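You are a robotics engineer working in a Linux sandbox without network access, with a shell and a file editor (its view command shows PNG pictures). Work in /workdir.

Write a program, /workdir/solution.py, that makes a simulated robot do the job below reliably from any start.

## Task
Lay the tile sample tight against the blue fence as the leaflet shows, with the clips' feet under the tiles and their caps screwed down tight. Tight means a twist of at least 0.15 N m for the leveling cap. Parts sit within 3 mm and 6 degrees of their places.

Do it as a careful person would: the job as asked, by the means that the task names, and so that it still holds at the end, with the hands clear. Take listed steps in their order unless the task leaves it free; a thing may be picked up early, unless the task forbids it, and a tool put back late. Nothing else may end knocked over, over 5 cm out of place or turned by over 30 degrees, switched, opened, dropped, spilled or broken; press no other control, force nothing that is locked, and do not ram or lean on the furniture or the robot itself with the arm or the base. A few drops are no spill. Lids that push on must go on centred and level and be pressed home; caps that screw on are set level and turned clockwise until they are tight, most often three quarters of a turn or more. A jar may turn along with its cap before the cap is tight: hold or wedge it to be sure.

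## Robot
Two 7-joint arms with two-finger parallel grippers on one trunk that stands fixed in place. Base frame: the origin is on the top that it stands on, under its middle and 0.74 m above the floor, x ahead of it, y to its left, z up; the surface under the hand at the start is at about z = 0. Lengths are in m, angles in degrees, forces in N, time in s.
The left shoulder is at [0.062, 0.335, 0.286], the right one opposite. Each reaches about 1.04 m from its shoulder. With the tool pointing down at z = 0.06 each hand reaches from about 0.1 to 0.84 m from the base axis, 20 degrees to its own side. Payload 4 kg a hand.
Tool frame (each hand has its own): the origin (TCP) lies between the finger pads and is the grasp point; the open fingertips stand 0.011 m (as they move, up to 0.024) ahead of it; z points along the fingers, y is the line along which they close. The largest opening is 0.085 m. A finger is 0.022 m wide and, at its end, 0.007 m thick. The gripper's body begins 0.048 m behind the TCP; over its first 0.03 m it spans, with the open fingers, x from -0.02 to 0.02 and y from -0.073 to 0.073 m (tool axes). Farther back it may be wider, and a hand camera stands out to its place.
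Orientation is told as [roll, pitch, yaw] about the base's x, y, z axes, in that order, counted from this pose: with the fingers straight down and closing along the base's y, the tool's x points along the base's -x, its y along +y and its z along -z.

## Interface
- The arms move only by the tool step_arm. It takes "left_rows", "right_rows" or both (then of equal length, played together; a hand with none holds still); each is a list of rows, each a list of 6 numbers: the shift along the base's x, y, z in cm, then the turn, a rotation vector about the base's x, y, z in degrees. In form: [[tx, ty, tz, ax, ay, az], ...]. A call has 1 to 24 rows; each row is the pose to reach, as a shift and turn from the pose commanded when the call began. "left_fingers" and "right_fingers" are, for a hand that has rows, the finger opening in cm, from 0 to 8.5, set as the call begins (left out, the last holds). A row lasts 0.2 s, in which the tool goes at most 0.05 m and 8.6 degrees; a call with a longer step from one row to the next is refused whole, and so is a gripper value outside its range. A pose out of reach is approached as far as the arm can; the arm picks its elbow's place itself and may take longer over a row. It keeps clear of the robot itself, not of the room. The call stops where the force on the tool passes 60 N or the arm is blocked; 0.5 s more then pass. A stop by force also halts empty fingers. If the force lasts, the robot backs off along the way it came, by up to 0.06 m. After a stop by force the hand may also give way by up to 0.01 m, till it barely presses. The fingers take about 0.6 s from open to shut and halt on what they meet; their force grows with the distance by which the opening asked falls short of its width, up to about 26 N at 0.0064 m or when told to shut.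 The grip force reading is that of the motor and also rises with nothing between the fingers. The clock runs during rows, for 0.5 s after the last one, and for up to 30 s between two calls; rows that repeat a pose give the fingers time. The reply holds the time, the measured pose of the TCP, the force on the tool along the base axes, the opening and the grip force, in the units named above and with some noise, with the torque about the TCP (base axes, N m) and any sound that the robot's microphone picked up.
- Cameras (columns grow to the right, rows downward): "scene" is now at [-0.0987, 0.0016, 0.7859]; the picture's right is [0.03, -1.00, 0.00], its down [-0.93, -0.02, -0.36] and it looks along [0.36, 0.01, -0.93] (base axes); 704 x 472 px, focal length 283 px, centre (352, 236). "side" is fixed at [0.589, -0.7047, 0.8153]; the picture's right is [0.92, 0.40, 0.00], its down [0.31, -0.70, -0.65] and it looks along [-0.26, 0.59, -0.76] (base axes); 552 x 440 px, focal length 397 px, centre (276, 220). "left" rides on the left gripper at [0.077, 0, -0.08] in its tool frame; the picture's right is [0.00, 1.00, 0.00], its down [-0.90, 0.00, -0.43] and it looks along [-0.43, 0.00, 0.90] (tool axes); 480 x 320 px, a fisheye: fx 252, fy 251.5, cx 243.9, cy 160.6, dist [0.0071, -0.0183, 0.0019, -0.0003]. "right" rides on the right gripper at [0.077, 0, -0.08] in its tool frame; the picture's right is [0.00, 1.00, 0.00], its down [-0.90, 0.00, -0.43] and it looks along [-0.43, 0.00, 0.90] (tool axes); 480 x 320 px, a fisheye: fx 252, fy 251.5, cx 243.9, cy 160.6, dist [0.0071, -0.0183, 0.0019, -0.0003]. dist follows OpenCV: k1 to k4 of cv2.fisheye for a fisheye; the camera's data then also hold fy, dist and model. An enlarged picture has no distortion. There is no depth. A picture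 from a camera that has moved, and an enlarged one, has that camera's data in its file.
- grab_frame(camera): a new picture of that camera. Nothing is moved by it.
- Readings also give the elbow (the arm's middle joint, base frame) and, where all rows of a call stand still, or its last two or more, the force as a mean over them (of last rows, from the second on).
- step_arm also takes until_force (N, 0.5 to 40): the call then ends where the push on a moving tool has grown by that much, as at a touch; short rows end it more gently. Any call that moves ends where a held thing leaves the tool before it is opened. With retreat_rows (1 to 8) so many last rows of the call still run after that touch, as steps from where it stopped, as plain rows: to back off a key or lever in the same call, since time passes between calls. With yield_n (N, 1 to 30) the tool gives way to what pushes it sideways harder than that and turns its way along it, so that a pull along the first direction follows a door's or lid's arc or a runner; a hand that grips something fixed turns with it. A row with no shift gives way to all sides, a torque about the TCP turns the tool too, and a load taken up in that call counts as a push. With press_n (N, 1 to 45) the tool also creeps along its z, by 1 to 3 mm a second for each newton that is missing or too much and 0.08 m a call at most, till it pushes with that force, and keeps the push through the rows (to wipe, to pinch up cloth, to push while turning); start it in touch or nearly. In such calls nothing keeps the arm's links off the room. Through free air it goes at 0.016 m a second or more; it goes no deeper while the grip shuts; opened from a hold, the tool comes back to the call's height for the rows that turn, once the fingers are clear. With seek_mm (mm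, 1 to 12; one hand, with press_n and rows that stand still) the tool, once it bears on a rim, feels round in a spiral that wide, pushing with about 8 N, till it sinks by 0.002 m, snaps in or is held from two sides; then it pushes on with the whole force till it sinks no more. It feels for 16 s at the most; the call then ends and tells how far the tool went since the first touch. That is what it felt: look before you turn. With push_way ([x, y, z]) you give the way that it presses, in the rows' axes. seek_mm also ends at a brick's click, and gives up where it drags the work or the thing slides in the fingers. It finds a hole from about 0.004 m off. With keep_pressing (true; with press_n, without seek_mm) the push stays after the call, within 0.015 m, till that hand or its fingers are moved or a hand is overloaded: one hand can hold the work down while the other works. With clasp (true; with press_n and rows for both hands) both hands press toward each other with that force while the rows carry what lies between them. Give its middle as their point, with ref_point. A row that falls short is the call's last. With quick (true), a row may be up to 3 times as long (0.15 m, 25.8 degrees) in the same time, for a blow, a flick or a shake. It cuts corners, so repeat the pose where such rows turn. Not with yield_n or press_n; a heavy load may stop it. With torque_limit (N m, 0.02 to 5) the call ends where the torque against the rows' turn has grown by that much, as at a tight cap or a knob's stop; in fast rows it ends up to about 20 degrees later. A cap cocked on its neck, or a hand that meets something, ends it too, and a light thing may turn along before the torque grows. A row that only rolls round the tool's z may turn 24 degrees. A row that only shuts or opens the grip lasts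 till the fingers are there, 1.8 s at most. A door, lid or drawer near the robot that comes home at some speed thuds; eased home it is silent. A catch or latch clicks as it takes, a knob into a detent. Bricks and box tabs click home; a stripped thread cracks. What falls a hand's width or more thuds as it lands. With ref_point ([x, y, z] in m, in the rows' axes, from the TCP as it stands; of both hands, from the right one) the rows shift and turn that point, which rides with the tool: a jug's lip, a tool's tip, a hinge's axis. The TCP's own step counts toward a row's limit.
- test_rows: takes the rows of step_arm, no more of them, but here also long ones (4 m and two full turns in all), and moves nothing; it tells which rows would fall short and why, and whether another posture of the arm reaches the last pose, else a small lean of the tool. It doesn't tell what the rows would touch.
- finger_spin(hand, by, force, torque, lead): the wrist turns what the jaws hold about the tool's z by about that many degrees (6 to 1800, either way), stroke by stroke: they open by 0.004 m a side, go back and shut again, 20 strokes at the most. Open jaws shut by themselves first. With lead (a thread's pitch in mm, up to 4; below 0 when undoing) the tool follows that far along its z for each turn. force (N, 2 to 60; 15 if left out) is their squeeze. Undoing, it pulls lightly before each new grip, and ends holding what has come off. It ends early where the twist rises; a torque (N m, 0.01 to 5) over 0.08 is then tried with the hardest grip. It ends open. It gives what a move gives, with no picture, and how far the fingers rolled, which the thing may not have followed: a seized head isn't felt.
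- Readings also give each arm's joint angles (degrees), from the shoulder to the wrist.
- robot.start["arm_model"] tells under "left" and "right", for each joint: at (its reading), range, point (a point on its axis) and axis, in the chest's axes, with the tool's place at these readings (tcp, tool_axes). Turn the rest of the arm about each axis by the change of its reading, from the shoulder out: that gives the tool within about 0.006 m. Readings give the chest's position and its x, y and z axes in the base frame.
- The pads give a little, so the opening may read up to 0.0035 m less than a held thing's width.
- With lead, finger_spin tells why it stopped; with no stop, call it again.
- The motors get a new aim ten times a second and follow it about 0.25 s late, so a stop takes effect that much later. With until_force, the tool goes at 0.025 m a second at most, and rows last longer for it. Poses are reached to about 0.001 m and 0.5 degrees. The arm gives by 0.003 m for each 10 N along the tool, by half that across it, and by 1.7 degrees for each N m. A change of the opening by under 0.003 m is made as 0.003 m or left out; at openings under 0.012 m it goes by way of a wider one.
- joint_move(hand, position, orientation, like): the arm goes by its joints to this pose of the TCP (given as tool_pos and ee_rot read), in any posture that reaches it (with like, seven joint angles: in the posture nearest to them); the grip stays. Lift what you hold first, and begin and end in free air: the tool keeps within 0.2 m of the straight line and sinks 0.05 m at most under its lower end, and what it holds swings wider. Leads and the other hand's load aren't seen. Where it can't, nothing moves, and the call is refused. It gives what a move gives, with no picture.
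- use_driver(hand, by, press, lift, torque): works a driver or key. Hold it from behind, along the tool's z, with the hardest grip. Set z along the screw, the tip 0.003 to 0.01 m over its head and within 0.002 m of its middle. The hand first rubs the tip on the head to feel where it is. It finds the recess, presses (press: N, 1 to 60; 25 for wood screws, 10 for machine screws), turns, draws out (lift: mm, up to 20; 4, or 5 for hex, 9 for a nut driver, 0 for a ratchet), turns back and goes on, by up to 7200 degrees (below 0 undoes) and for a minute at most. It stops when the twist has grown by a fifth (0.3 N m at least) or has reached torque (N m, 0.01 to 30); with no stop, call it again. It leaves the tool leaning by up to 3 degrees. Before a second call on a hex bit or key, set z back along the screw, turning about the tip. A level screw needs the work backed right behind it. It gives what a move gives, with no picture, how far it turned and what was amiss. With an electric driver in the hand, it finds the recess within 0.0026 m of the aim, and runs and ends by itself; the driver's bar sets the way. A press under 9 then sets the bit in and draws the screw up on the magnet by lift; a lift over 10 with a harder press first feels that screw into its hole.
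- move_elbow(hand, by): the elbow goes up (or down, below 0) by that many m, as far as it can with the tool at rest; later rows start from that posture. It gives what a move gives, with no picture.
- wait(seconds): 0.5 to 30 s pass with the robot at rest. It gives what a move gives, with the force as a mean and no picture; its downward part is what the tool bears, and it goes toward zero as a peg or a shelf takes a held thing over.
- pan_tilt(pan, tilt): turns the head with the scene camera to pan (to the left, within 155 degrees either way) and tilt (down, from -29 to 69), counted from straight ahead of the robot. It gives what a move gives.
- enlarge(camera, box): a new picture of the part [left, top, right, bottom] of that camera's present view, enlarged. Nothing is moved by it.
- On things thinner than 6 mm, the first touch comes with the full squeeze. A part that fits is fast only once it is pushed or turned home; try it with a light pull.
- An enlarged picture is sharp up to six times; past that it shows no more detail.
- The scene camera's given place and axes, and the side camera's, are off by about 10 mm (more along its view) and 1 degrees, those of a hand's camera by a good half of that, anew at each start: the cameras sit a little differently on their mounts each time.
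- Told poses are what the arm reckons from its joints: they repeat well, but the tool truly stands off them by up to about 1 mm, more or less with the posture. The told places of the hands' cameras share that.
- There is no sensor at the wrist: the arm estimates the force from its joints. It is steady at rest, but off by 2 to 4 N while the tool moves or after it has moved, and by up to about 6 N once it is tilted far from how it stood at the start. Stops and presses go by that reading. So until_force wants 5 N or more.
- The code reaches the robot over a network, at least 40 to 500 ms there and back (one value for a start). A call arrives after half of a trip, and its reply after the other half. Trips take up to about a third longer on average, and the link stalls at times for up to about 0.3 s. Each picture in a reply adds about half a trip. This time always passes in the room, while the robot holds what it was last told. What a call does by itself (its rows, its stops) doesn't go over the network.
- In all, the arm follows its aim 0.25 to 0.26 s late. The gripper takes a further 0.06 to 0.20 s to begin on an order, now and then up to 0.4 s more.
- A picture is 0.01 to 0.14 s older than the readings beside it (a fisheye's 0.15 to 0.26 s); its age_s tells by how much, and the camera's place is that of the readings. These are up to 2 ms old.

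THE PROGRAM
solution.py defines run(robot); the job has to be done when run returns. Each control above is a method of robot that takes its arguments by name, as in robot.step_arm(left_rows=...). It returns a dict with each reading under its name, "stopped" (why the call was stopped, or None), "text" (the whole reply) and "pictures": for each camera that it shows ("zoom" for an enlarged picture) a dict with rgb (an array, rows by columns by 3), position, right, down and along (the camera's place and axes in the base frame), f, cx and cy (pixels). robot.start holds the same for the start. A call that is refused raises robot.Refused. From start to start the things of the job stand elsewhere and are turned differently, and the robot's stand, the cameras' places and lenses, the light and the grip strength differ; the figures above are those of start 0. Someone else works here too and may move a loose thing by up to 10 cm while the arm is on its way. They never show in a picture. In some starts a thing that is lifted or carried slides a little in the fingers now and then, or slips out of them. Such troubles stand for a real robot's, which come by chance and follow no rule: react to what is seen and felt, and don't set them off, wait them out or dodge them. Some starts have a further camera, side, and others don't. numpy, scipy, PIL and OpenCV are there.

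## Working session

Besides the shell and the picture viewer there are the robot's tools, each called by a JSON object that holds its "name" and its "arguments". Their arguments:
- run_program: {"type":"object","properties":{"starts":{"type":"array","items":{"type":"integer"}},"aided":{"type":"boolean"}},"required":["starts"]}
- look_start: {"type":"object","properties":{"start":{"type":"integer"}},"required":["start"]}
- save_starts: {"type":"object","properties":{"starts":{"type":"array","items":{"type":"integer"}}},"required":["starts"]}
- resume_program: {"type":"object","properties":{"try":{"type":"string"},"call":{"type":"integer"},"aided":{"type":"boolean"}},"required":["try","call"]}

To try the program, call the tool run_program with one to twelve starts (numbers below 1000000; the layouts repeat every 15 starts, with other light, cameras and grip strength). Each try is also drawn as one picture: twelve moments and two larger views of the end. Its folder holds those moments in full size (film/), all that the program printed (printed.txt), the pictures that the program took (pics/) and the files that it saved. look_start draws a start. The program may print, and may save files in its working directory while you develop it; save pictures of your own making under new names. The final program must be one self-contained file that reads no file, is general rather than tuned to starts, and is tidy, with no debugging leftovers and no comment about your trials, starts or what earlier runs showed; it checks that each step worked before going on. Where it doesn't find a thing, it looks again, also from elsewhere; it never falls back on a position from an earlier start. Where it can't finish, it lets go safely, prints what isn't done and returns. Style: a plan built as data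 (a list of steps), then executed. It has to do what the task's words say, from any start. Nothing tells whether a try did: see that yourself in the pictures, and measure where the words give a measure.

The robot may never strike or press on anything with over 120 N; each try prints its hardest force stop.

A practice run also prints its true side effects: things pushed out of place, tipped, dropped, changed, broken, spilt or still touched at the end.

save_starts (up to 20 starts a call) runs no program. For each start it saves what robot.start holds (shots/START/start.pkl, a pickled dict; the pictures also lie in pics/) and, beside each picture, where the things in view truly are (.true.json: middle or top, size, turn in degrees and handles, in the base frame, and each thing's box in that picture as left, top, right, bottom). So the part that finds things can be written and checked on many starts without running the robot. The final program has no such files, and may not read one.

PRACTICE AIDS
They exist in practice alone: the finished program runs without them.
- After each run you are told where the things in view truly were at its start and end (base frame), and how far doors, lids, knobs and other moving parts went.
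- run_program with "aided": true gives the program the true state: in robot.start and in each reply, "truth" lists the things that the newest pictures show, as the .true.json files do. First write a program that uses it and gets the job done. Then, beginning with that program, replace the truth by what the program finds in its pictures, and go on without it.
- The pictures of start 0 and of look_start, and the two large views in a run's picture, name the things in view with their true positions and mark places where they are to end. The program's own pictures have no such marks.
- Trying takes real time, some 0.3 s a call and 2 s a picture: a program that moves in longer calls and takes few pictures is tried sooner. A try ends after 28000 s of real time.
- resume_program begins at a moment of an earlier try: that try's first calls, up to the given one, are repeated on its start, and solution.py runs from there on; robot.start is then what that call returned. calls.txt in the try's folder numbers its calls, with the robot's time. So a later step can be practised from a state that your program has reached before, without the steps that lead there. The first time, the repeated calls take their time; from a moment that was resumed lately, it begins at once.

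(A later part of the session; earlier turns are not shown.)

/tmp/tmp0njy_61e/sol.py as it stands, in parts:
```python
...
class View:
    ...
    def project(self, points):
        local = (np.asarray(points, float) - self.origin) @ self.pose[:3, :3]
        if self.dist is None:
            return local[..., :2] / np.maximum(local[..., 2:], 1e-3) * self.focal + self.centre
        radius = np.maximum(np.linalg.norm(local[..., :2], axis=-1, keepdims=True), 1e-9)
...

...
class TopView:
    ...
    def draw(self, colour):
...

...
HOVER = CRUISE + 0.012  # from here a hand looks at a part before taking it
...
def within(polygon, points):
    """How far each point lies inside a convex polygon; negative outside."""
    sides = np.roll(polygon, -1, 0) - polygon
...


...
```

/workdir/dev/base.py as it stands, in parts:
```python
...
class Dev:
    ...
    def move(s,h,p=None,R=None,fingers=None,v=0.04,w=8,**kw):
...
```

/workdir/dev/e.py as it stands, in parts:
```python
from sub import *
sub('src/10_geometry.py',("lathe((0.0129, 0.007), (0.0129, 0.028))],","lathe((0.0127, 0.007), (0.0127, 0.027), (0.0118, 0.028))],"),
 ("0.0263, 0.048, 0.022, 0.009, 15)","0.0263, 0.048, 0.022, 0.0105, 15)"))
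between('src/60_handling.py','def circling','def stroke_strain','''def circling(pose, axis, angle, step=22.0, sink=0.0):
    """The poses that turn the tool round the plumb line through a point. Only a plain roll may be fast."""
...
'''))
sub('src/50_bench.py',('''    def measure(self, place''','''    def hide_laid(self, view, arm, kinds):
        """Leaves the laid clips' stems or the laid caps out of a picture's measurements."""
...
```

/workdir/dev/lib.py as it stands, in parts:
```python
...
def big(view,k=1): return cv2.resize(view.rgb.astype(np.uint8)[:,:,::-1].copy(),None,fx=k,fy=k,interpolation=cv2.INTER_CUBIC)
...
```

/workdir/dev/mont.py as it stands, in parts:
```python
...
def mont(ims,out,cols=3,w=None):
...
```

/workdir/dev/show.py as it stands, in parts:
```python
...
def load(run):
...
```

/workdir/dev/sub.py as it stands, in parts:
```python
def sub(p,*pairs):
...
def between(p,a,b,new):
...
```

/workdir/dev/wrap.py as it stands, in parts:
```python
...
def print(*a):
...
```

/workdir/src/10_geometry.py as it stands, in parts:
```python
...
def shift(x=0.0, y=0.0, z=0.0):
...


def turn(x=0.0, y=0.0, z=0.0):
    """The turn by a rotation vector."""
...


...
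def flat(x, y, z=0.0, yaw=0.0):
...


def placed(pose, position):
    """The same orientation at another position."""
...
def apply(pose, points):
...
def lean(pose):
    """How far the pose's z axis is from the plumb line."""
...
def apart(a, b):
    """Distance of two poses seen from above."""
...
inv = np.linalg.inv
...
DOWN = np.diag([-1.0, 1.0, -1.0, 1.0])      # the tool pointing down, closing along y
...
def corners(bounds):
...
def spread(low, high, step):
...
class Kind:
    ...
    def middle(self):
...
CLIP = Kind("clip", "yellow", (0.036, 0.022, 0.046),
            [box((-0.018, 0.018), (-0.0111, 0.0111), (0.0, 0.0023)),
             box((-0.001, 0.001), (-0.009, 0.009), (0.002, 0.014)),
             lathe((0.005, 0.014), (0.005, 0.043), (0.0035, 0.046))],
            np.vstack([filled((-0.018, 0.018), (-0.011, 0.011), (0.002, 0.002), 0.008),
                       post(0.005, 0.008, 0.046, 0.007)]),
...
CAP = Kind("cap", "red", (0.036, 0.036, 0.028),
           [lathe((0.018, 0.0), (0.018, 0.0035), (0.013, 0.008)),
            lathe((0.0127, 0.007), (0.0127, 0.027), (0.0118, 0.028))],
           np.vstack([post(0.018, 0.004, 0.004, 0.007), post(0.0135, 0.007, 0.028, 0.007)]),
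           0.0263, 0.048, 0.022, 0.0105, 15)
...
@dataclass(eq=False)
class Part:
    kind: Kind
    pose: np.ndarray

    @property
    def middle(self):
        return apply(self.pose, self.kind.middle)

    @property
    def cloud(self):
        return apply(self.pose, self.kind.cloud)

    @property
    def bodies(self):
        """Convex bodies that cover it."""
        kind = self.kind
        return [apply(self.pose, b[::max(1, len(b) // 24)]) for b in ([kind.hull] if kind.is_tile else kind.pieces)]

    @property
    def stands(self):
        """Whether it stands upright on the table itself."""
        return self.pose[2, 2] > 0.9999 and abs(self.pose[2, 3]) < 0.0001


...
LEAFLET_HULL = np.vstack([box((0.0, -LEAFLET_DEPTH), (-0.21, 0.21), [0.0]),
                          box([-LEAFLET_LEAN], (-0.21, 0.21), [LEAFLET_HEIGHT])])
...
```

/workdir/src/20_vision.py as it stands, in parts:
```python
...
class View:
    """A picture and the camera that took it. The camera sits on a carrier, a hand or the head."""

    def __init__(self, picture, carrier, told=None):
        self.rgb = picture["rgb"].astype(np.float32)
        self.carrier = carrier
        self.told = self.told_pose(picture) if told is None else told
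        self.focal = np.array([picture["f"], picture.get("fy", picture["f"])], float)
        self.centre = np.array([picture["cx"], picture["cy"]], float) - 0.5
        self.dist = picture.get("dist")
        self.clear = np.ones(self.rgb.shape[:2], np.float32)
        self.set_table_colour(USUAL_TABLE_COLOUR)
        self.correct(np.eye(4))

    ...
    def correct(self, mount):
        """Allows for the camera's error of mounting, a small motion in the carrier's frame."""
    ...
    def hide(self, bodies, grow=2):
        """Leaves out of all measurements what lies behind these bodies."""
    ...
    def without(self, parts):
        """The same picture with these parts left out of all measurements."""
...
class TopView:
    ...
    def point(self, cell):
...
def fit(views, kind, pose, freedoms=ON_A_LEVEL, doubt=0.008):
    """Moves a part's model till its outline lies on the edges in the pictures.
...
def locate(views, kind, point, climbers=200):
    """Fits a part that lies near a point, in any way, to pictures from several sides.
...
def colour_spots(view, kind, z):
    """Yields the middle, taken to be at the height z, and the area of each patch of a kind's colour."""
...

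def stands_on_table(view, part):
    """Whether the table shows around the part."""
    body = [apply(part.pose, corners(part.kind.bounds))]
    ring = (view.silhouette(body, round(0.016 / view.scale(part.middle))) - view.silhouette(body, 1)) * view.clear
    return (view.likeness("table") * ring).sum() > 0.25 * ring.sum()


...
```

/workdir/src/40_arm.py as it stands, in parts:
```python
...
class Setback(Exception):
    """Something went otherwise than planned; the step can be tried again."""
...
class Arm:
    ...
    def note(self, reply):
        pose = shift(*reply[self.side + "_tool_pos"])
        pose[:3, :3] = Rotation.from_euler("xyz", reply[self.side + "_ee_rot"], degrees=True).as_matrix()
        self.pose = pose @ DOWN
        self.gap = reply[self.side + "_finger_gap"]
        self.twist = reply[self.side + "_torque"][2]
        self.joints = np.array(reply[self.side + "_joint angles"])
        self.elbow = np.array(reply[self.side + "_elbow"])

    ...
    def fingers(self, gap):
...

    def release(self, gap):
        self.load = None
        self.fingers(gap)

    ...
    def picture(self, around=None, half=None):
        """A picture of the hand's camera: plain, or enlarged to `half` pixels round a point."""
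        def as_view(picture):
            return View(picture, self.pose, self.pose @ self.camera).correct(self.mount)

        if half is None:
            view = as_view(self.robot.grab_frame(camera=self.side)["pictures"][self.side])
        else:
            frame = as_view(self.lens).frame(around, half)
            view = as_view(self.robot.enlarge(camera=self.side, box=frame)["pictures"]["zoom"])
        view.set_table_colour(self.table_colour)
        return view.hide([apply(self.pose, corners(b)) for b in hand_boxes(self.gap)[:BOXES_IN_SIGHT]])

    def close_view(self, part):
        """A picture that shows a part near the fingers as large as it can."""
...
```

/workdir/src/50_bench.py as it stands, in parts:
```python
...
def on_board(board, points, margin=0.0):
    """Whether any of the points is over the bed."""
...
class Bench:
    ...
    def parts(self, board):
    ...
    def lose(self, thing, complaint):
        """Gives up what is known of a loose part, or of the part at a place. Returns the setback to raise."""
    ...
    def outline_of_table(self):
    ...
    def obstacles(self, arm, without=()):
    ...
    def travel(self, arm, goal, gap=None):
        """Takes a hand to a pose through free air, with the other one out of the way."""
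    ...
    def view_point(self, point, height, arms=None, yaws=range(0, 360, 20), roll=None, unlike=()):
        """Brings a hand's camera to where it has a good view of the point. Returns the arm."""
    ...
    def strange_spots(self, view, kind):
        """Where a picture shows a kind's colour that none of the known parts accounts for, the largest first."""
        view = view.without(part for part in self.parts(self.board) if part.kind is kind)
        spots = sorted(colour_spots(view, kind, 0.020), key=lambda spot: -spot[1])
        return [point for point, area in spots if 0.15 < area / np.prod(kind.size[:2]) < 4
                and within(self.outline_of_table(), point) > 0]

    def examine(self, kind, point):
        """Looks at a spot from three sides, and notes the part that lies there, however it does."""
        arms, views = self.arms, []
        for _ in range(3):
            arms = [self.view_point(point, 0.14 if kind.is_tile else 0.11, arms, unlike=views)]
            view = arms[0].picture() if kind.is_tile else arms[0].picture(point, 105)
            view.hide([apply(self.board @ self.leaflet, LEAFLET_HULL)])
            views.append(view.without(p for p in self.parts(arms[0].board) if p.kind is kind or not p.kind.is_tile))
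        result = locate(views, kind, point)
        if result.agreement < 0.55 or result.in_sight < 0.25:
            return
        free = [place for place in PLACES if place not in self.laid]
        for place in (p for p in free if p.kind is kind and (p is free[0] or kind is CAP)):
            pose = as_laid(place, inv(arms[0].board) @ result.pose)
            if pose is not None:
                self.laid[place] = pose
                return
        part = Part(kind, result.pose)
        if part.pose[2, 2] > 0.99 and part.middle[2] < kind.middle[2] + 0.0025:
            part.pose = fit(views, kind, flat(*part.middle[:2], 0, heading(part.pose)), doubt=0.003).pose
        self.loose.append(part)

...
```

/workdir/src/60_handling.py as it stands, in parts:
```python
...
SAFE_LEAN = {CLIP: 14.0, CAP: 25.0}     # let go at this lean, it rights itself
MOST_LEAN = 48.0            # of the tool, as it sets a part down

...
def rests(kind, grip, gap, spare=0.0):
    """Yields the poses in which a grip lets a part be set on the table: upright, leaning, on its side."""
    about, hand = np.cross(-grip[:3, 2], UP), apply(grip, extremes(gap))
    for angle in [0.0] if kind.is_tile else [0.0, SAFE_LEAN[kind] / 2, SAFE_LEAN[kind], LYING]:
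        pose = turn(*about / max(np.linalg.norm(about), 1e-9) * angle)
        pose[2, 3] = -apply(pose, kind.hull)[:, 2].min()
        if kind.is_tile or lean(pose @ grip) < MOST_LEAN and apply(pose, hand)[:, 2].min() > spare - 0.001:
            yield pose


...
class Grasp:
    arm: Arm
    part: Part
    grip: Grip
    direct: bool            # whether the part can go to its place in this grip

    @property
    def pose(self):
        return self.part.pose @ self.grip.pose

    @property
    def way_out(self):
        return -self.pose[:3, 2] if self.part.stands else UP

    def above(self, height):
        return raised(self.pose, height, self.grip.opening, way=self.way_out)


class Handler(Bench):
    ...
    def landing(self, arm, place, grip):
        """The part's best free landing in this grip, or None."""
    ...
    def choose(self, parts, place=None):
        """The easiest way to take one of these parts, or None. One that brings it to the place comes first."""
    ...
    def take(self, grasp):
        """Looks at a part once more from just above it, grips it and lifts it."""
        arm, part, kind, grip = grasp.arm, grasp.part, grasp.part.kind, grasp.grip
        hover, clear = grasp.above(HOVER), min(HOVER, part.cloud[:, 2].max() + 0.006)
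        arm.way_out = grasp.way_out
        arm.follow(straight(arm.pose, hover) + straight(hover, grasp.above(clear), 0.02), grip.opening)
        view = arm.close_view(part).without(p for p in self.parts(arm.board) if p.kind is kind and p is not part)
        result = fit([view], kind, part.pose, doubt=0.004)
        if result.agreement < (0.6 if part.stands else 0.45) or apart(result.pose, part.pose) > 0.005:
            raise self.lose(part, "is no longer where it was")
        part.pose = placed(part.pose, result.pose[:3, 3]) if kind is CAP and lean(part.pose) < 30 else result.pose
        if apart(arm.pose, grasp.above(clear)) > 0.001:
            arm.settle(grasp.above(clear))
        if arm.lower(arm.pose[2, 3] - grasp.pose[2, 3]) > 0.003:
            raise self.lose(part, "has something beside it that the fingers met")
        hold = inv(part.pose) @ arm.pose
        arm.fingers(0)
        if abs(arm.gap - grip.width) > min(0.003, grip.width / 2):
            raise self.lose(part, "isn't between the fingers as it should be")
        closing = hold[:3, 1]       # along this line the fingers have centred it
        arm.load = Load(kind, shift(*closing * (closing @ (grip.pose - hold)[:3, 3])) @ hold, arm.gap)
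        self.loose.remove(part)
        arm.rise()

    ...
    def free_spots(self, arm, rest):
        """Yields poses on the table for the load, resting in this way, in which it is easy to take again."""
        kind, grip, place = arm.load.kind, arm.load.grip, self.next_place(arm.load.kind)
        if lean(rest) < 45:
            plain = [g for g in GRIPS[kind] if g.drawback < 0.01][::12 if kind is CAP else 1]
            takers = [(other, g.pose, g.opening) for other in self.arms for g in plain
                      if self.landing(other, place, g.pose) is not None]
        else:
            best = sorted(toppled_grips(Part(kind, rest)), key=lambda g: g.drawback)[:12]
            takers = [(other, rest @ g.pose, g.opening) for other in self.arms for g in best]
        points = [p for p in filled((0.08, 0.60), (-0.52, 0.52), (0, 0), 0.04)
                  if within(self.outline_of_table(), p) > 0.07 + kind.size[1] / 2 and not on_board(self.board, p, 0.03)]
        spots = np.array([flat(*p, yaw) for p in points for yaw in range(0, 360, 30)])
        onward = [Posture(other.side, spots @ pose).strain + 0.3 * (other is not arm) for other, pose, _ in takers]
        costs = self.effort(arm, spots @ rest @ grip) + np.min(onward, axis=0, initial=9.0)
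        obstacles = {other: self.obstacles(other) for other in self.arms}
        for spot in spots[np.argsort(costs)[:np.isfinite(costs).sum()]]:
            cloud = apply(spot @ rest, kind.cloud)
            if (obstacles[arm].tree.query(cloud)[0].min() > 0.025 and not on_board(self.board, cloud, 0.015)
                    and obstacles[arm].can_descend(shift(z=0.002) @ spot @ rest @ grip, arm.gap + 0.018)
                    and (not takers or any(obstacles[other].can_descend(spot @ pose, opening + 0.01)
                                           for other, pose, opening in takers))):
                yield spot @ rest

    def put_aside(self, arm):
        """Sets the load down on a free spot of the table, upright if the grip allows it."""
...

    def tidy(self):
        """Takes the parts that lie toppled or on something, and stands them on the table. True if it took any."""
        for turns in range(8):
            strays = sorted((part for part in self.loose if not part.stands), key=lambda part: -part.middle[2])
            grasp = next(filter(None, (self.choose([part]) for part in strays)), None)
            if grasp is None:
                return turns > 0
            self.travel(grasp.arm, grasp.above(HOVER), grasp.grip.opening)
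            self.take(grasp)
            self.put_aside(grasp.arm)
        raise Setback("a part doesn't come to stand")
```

View /workdir/v/a.png

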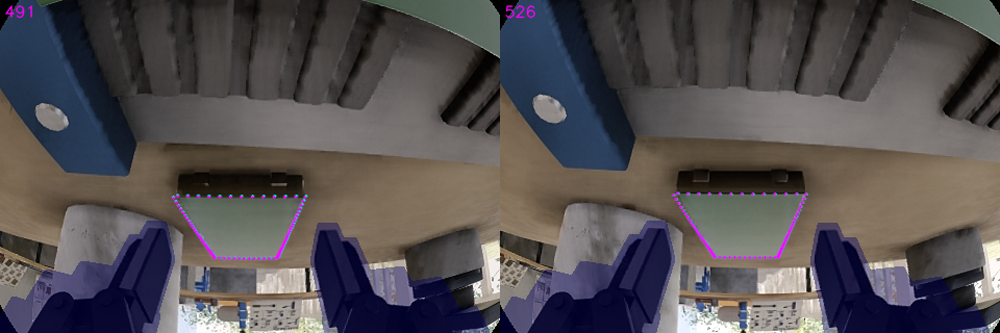

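```bash
cd /workdir && cp -r src /tmp/src_v2 && python3 - <<'E'
import sys; sys.path.insert(0,'dev')
from sub import *
sub('src/10_geometry.py',
("""class Part:
    kind: Kind
    pose: np.ndarray

""","""class Part:
    kind: Kind
    pose: np.ndarray
    drift: np.ndarray = None        # its velocity, if it is still rolling or creeping on
    time: float = 0.0               # the moment at which it then has this pose

    def advance(self, time):
        \"\"\"Moves the pose on, or back, to that moment.\"\"\"
        if self.drift is not None:
            self.pose, self.time = shift(*self.drift * (time - self.time)) @ self.pose, time

"""),
("""    @property
    def hull(self):
        return corners(self.bounds) if self.is_tile else np.vstack(self.pieces)
""","""    @property
    def hull(self):
        return corners(self.bounds) if self.is_tile else np.vstack(self.pieces)

    def grounded(self, pose):
        \"\"\"The pose at the height where the part just touches the table.\"\"\"
        return shift(z=-apply(pose, self.hull)[:, 2].min()) @ pose
"""))
sub('src/20_vision.py',
("""def stands_on_table(view, part):""","""def find_lying(view, kind, point):
    \"\"\"Fits a clip or cap that lies on its side on the table, near a point.\"\"\"
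    spot = min((spot for spot, area in colour_spots(view, kind, 0.008) if area > 0.0002),
               key=lambda spot: np.linalg.norm(spot - point), default=point)
    fits = []
    for about in np.eye(3)[:2]:
        side = min((kind.grounded(turn(*about * angle) @ shift(*-kind.middle)) for angle in range(90, 115)),
                   key=lambda pose: apply(pose, kind.middle)[2])
        fits += [fit([view], kind, flat(*spot[:2], 0, yaw) @ side) for yaw in range(0, 360, 20)]
    return max(fits, key=lambda f: f.agreement * f.in_sight)


def stands_on_table(view, part):"""),
("""        self.rgb = picture["rgb"].astype(np.float32)
        self.carrier = carrier
""","""        self.rgb = picture["rgb"].astype(np.float32)
        self.carrier = carrier
        self.time = time - picture.get("age_s", 0.0)
"""),
("def __init__(self, picture, carrier, told=None):","def __init__(self, picture, carrier, told=None, time=0.0):"))
sub('src/40_arm.py',
("""        self.pose = pose @ DOWN
""","""        self.pose = pose @ DOWN
        self.time = reply["time_s"]
"""),
("""    def release(self, gap):""","""    def wait_till(self, time):
        while time - self.time > 0.6:
            self.note(self.robot.wait(seconds=min(30.0, time - self.time)))

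    def release(self, gap):"""),
("""        def as_view(picture):
            return View(picture, self.pose, self.pose @ self.camera).correct(self.mount)

        if half is None:
            view = as_view(self.robot.grab_frame(camera=self.side)["pictures"][self.side])
        else:
            frame = as_view(self.lens).frame(around, half)
            view = as_view(self.robot.enlarge(camera=self.side, box=frame)["pictures"]["zoom"])
""","""        def as_view(picture):
            return View(picture, self.pose, self.pose @ self.camera, self.time).correct(self.mount)

        if half is None:
            reply = self.robot.grab_frame(camera=self.side)
        else:
            reply = self.robot.enlarge(camera=self.side, box=as_view(self.lens).frame(around, half))
        self.time = reply.get("time_s", self.time)
        view = as_view(reply["pictures"][self.side if half is None else "zoom"])
"""))
between('src/50_bench.py','    def examine(self, kind, point):','        result = locate(views','''    def study(self, arm, kind, point):
        """A picture of a spot, without the things that could be taken for a part of this kind there."""
        view = arm.picture() if kind.is_tile else arm.picture(point, 105)
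        view.hide([apply(self.board @ self.leaflet, LEAFLET_HULL)])
        return view.without(part for part in self.parts(arm.board) if part.kind is kind or not part.kind.is_tile)

    def note_drifting(self, arm, view, kind, point):
        """Notes a clip or cap that lies on its side in this picture and is still on the move. True if there is one."""
        first = find_lying(view, kind, point)
        if first.agreement < 0.7 or on_board(self.board, Part(kind, first.pose).cloud, -0.004):
            return False
        arm.wait_till(view.time + 3.0)
        later = self.study(arm, kind, point)
        before, after = Part(kind, first.pose), Part(kind, fit([later], kind, first.pose, doubt=0.010).pose)
        way = after.middle - before.middle
        if np.linalg.norm(way) > 0.0012:
            self.loose.append(Part(kind, after.pose, way / (later.time - view.time), later.time))
        return np.linalg.norm(way) > 0.0012

    def examine(self, kind, point):
        """Looks at a spot from three sides, and notes the part that lies there, however it does."""
        arms, views = self.arms, []
        for _ in range(3):
            arms = [self.view_point(point, 0.14 if kind.is_tile else 0.11, arms, unlike=views)]
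            views.append(self.study(arms[0], kind, point))
            if len(views) == 1 and not kind.is_tile and self.note_drifting(arms[0], views[0], kind, point):
                return
''')
sub('src/50_bench.py',
("""        view = view.without(part for part in self.parts(self.board) if part.kind is kind)
        spots = sorted""","""        view = view.without(part for part in self.parts(self.board) if part.kind is kind)
        spots = sorted"""))
sub('src/60_handling.py',
("""        pose = turn(*about / max(np.linalg.norm(about), 1e-9) * angle)
        pose[2, 3] = -apply(pose, kind.hull)[:, 2].min()
""","""        pose = kind.grounded(turn(*about / max(np.linalg.norm(about), 1e-9) * angle))
"""),
("""MOST_LEAN = 48.0 ""","""TIME_TO_GRIP = 4.0          # seconds from the last look at a part till the fingers have it
MOST_LEAN = 48.0 """),
("""        view = arm.close_view(part).without(p for p in self.parts(arm.board) if p.kind is kind and p is not part)
        result = fit([view], kind, part.pose, doubt=0.004)
        if result.agreement < (0.6 if part.stands else 0.45) or apart(result.pose, part.pose) > 0.005:
            raise self.lose(part, "is no longer where it was")
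        part.pose = placed(part.pose, result.pose[:3, 3]) if kind is CAP and lean(part.pose) < 30 else result.pose
""","""        arm.wait_till(part.time - TIME_TO_GRIP)
        view = arm.close_view(part).without(p for p in self.parts(arm.board) if p.kind is kind and p is not part)
        part.advance(view.time)
        doubt = 0.004 if part.drift is None else 0.008
        result = fit([view], kind, part.pose, doubt=doubt)
        if result.agreement < 0.45 or apart(result.pose, part.pose) > 1.25 * doubt:
            raise self.lose(part, "is no longer where it was")
        part.pose = placed(part.pose, result.pose[:3, 3]) if kind is CAP and lean(part.pose) < 30 else result.pose
        part.advance(view.time + TIME_TO_GRIP)
"""),
("""        hold = inv(part.pose) @ arm.pose
        arm.fingers(0)
""","""        arm.wait_till(part.time - 0.5)
        part.advance(arm.time + 0.5)
        hold = inv(part.pose) @ arm.pose
        arm.fingers(0)
"""),
("""            cloud = apply(spot @ rest, kind.cloud)
""","""            cloud = np.vstack([apply(spot @ rest @ shift(z=run), kind.cloud) for run in runs])
"""),
("""            takers = [(other, g.pose, g.opening) for other in self.arms for g in plain
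                      if self.landing(other, place, g.pose) is not None]
""","""            takers = [(other, g.pose, g.opening) for other in self.arms for g in plain
                      if self.landing(other, place, g.pose) is not None]
"""),
("""        obstacles = {other: self.obstacles(other) for other in self.arms}
""","""        obstacles = {other: self.obstacles(other) for other in self.arms}
        runs = spread(0, 0.12 * (kind is CLIP and lean(rest) > 45), 0.03)       # on its side it may creep on
"""),
("""            if (obstacles[arm].tree.query(cloud)[0].min() > 0.025 and not on_board(self.board, cloud, 0.015)
""","""            cloud[:, 2] = np.maximum(cloud[:, 2], 0)
            if (obstacles[arm].tree.query(cloud)[0].min() > 0.025 and not on_board(self.board, cloud, 0.015)
                    and within(self.outline_of_table(), cloud).min() > 0.03
"""))
between('src/60_handling.py','    def tidy(self):',None,'''    def meet(self, part):
        """A way to take a stray part, or None. One that is on the move is met where it will be."""
        now = max(arm.time for arm in self.arms)
        for delay in (0,) if part.drift is None else (22, 34, 46, 58):
            part.advance(now + delay)
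            grasp = self.choose([part])
            if grasp or part.drift is None:
                return grasp
        part.advance(now)
        raise self.lose(part, "is on the move where no hand can take it")

    def tidy(self):
        """Takes the parts that lie toppled or on something, and stands them on the table. True if it took any."""
        for turns in range(8):
            strays = sorted((p for p in self.loose if not p.stands), key=lambda p: (p.drift is None, -p.middle[2]))
            grasp = next(filter(None, map(self.meet, strays)), None)
            if grasp is None:
                return turns > 0
            self.travel(grasp.arm, grasp.above(HOVER), grasp.grip.opening)
            self.take(grasp)
            self.put_aside(grasp.arm)
        raise Setback("a part doesn't come to stand")
''')
E
grep -n "time_s" runs/032_start11/calls.txt | head -2; head -5 runs/032_start11/calls.txt | cut -c1-200; python3 - <<'E'
import sys; sys.path.insert(0,'/workdir/dev')
import os; os.chdir('/workdir')
from show import *
import time
ims=[]
for run,calls in (('32.11',[154,184,187,192,204,208,212,298,302,306]),('32.13',[277,280,285,297,300,305,312,315,320,337,342,353,539])):
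    V=load(run)
    for c in calls:
        v=V[c]; t=[t for t in v.truth if t['name']=='leveling clip' and t['tilt']>20][0]
        t0=time.time(); f=find_lying(v,CLIP,np.array(t['centre'])+[.005,.005,0]); P=Part(CLIP,f.pose)
        print(c,round(f.agreement,2),round(f.in_sight,2),np.round((P.middle-t['centre'])*1000,1),round(np.degrees(np.arccos(f.pose[2,2]))),round(time.time()-t0,2))
E
```

```text
1 0.1 s test_rows
2 5.6 s step_arm
3 10.8 s step_arm
4 11.8 s step_arm
5 12.0 s test_rows
154 0.85 1.0 [-0.4 -0.2  0.1] 99 0.41
184 0.76 1.0 [ 0.  -0.   0.1] 99 0.4
187 0.87 1.0 [-0.7  0.6  0.1] 99 0.4
192 0.71 1.0 [0.2 0.7 0.1] 99 0.38
204 0.86 1.0 [-1.   0.5  0.1] 99 0.39
208 0.77 1.0 [-0.3  0.7  0.1] 99 0.38
212 0.8 1.0 [0.4 1.1 0.1] 99 0.37
298 0.9 1.0 [-0.6  0.3  0.1] 99 0.38
302 0.88 1.0 [0.1 0.8 0.1] 99 0.38
306 0.91 1.0 [-0.  -0.1  0.1] 99 0.38
277 0.77 1.0 [-0.5  0.   0.1] 99 0.39
280 0.79 1.0 [-0.1  0.4  0.1] 99 0.38
285 0.78 1.0 [ 0.4 -0.2  0.1] 99 0.39
297 0.85 1.0 [-0.8  1.1  0.1] 99 0.39
300 0.77 0.87 [-0.8  1.4  0.1] 99 0.36
305 0.66 1.0 [-1.2  0.5  0.1] 99 0.39
312 0.68 1.0 [-1.4  0.   0.1] 99 0.39
315 0.61 0.85 [-0.8  1.2  0.1] 99 0.36
320 0.7 1.0 [-0.1 -1.6  2.9] 108 0.39
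337 0.67 0.87 [0.9 1.1 0.1] 99 0.37
342 0.46 0.8 [6.7 5.7 2.9] 108 0.39
353 0.73 0.86 [0.4 0.3 0.1] 99 0.37
539 0.83 1.0 [0.1 0.  0.1] 99 0.39
```

```bash
cd /workdir && python3 - <<'E'
import sys; sys.path.insert(0,'/workdir/dev')
from show import *
ims=[]
for run,calls in (('32.11',[184,192,208,306]),('32.13',[305,315,320,342])):
    V=load(run)
    for c in calls:
        v=V[c]; t=[t for t in v.truth if t['name']=='leveling clip' and t['tilt']>20][0]
        f=find_lying(v,CLIP,np.array(t['centre'])+[.005,.005,0]); im=big(v,2); draw(im,v,CLIP,f.pose,k=2)
        p=(v.project(t['centre'])*2).astype(int); im=cv2.copyMakeBorder(im,200,200,200,200,0)[p[1]:p[1]+400,p[0]:p[0]+400]; ims.append(lab(im.copy(),c))
mont(ims,'/workdir/v/a.png',4,None)
E
```

```text
(no output)
```

View /workdir/v/a.png

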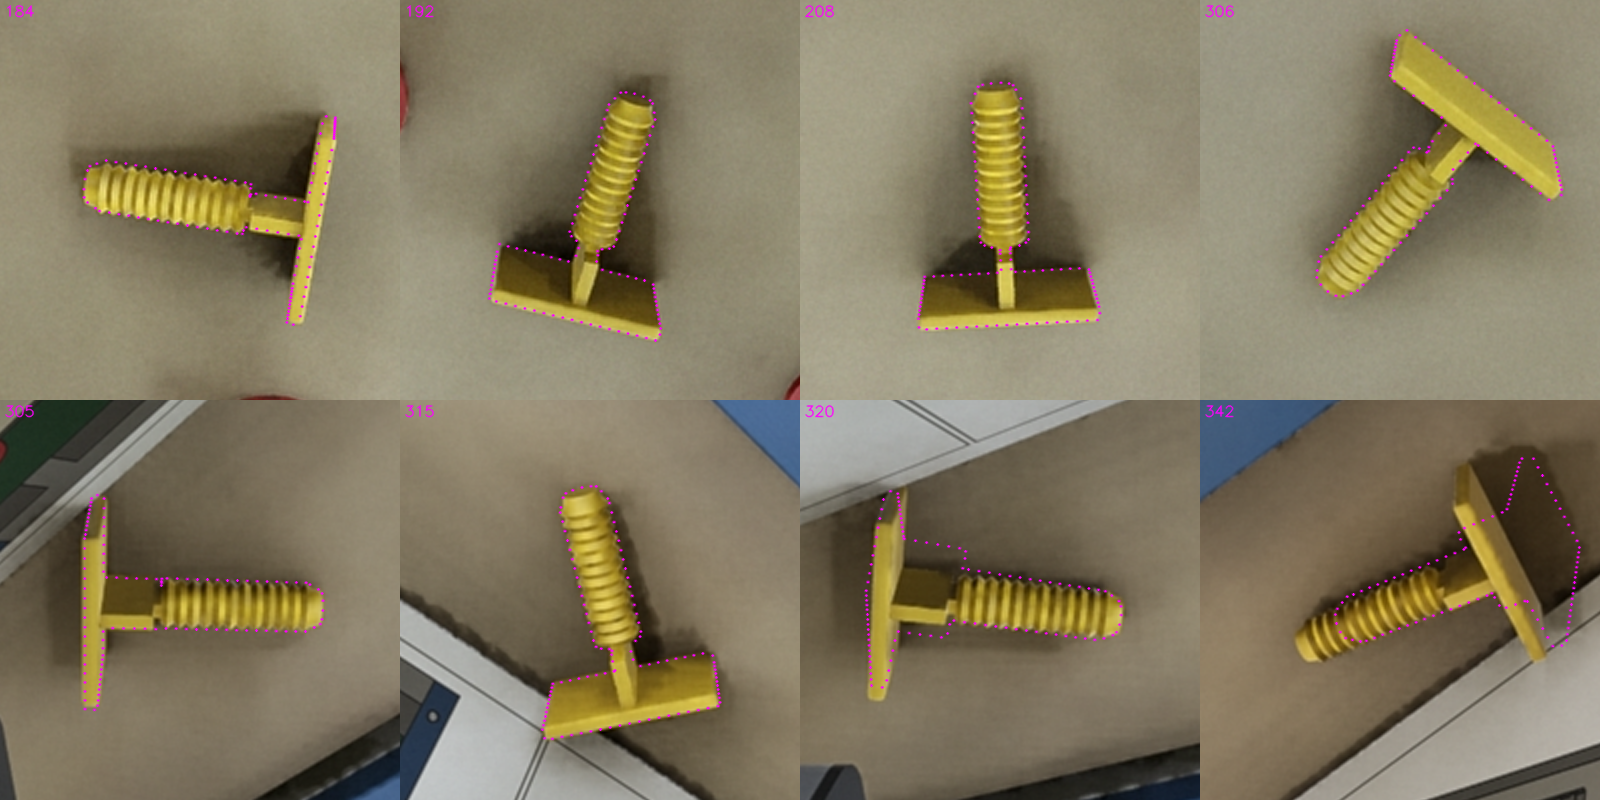

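```bash
cd /workdir && ls && wc -l src/*.py && cat build.sh
```

```text
build.sh
dev
pics
runs
shots
solution.py
src
start0
v
   286 src/10_geometry.py
   533 src/20_vision.py
   273 src/30_room.py
   174 src/40_arm.py
   320 src/50_bench.py
   424 src/60_handling.py
   286 src/70_job.py
    63 src/80_run.py
  2359 total
#!/bin/bash
# build.sh final | [INJECT="{'cap':2}"] build.sh [resume_run|- call|- [stop_step]]
cd /workdir
cat src/*.py > solution.py
if [ "$1" != final ]; then
  cat dev/wrap.py >> solution.py
  if [ -n "$1" ] && [ "$1" != - ]; then sed -i "s/^RESUME = None/RESUME = ('$1', $2)/" solution.py; grep "^===== .* call $2 " runs/$1/trace.txt; fi
  if [ -n "$3" ]; then sed -i "s/^STOP_AT = None/STOP_AT = $3/" solution.py; fi
  if [ -n "$INJECT" ]; then sed -i "s/^INJECT = None/INJECT = $INJECT/" solution.py; fi
fi
python3 -c "import ast;ast.parse(open('solution.py').read())"
```

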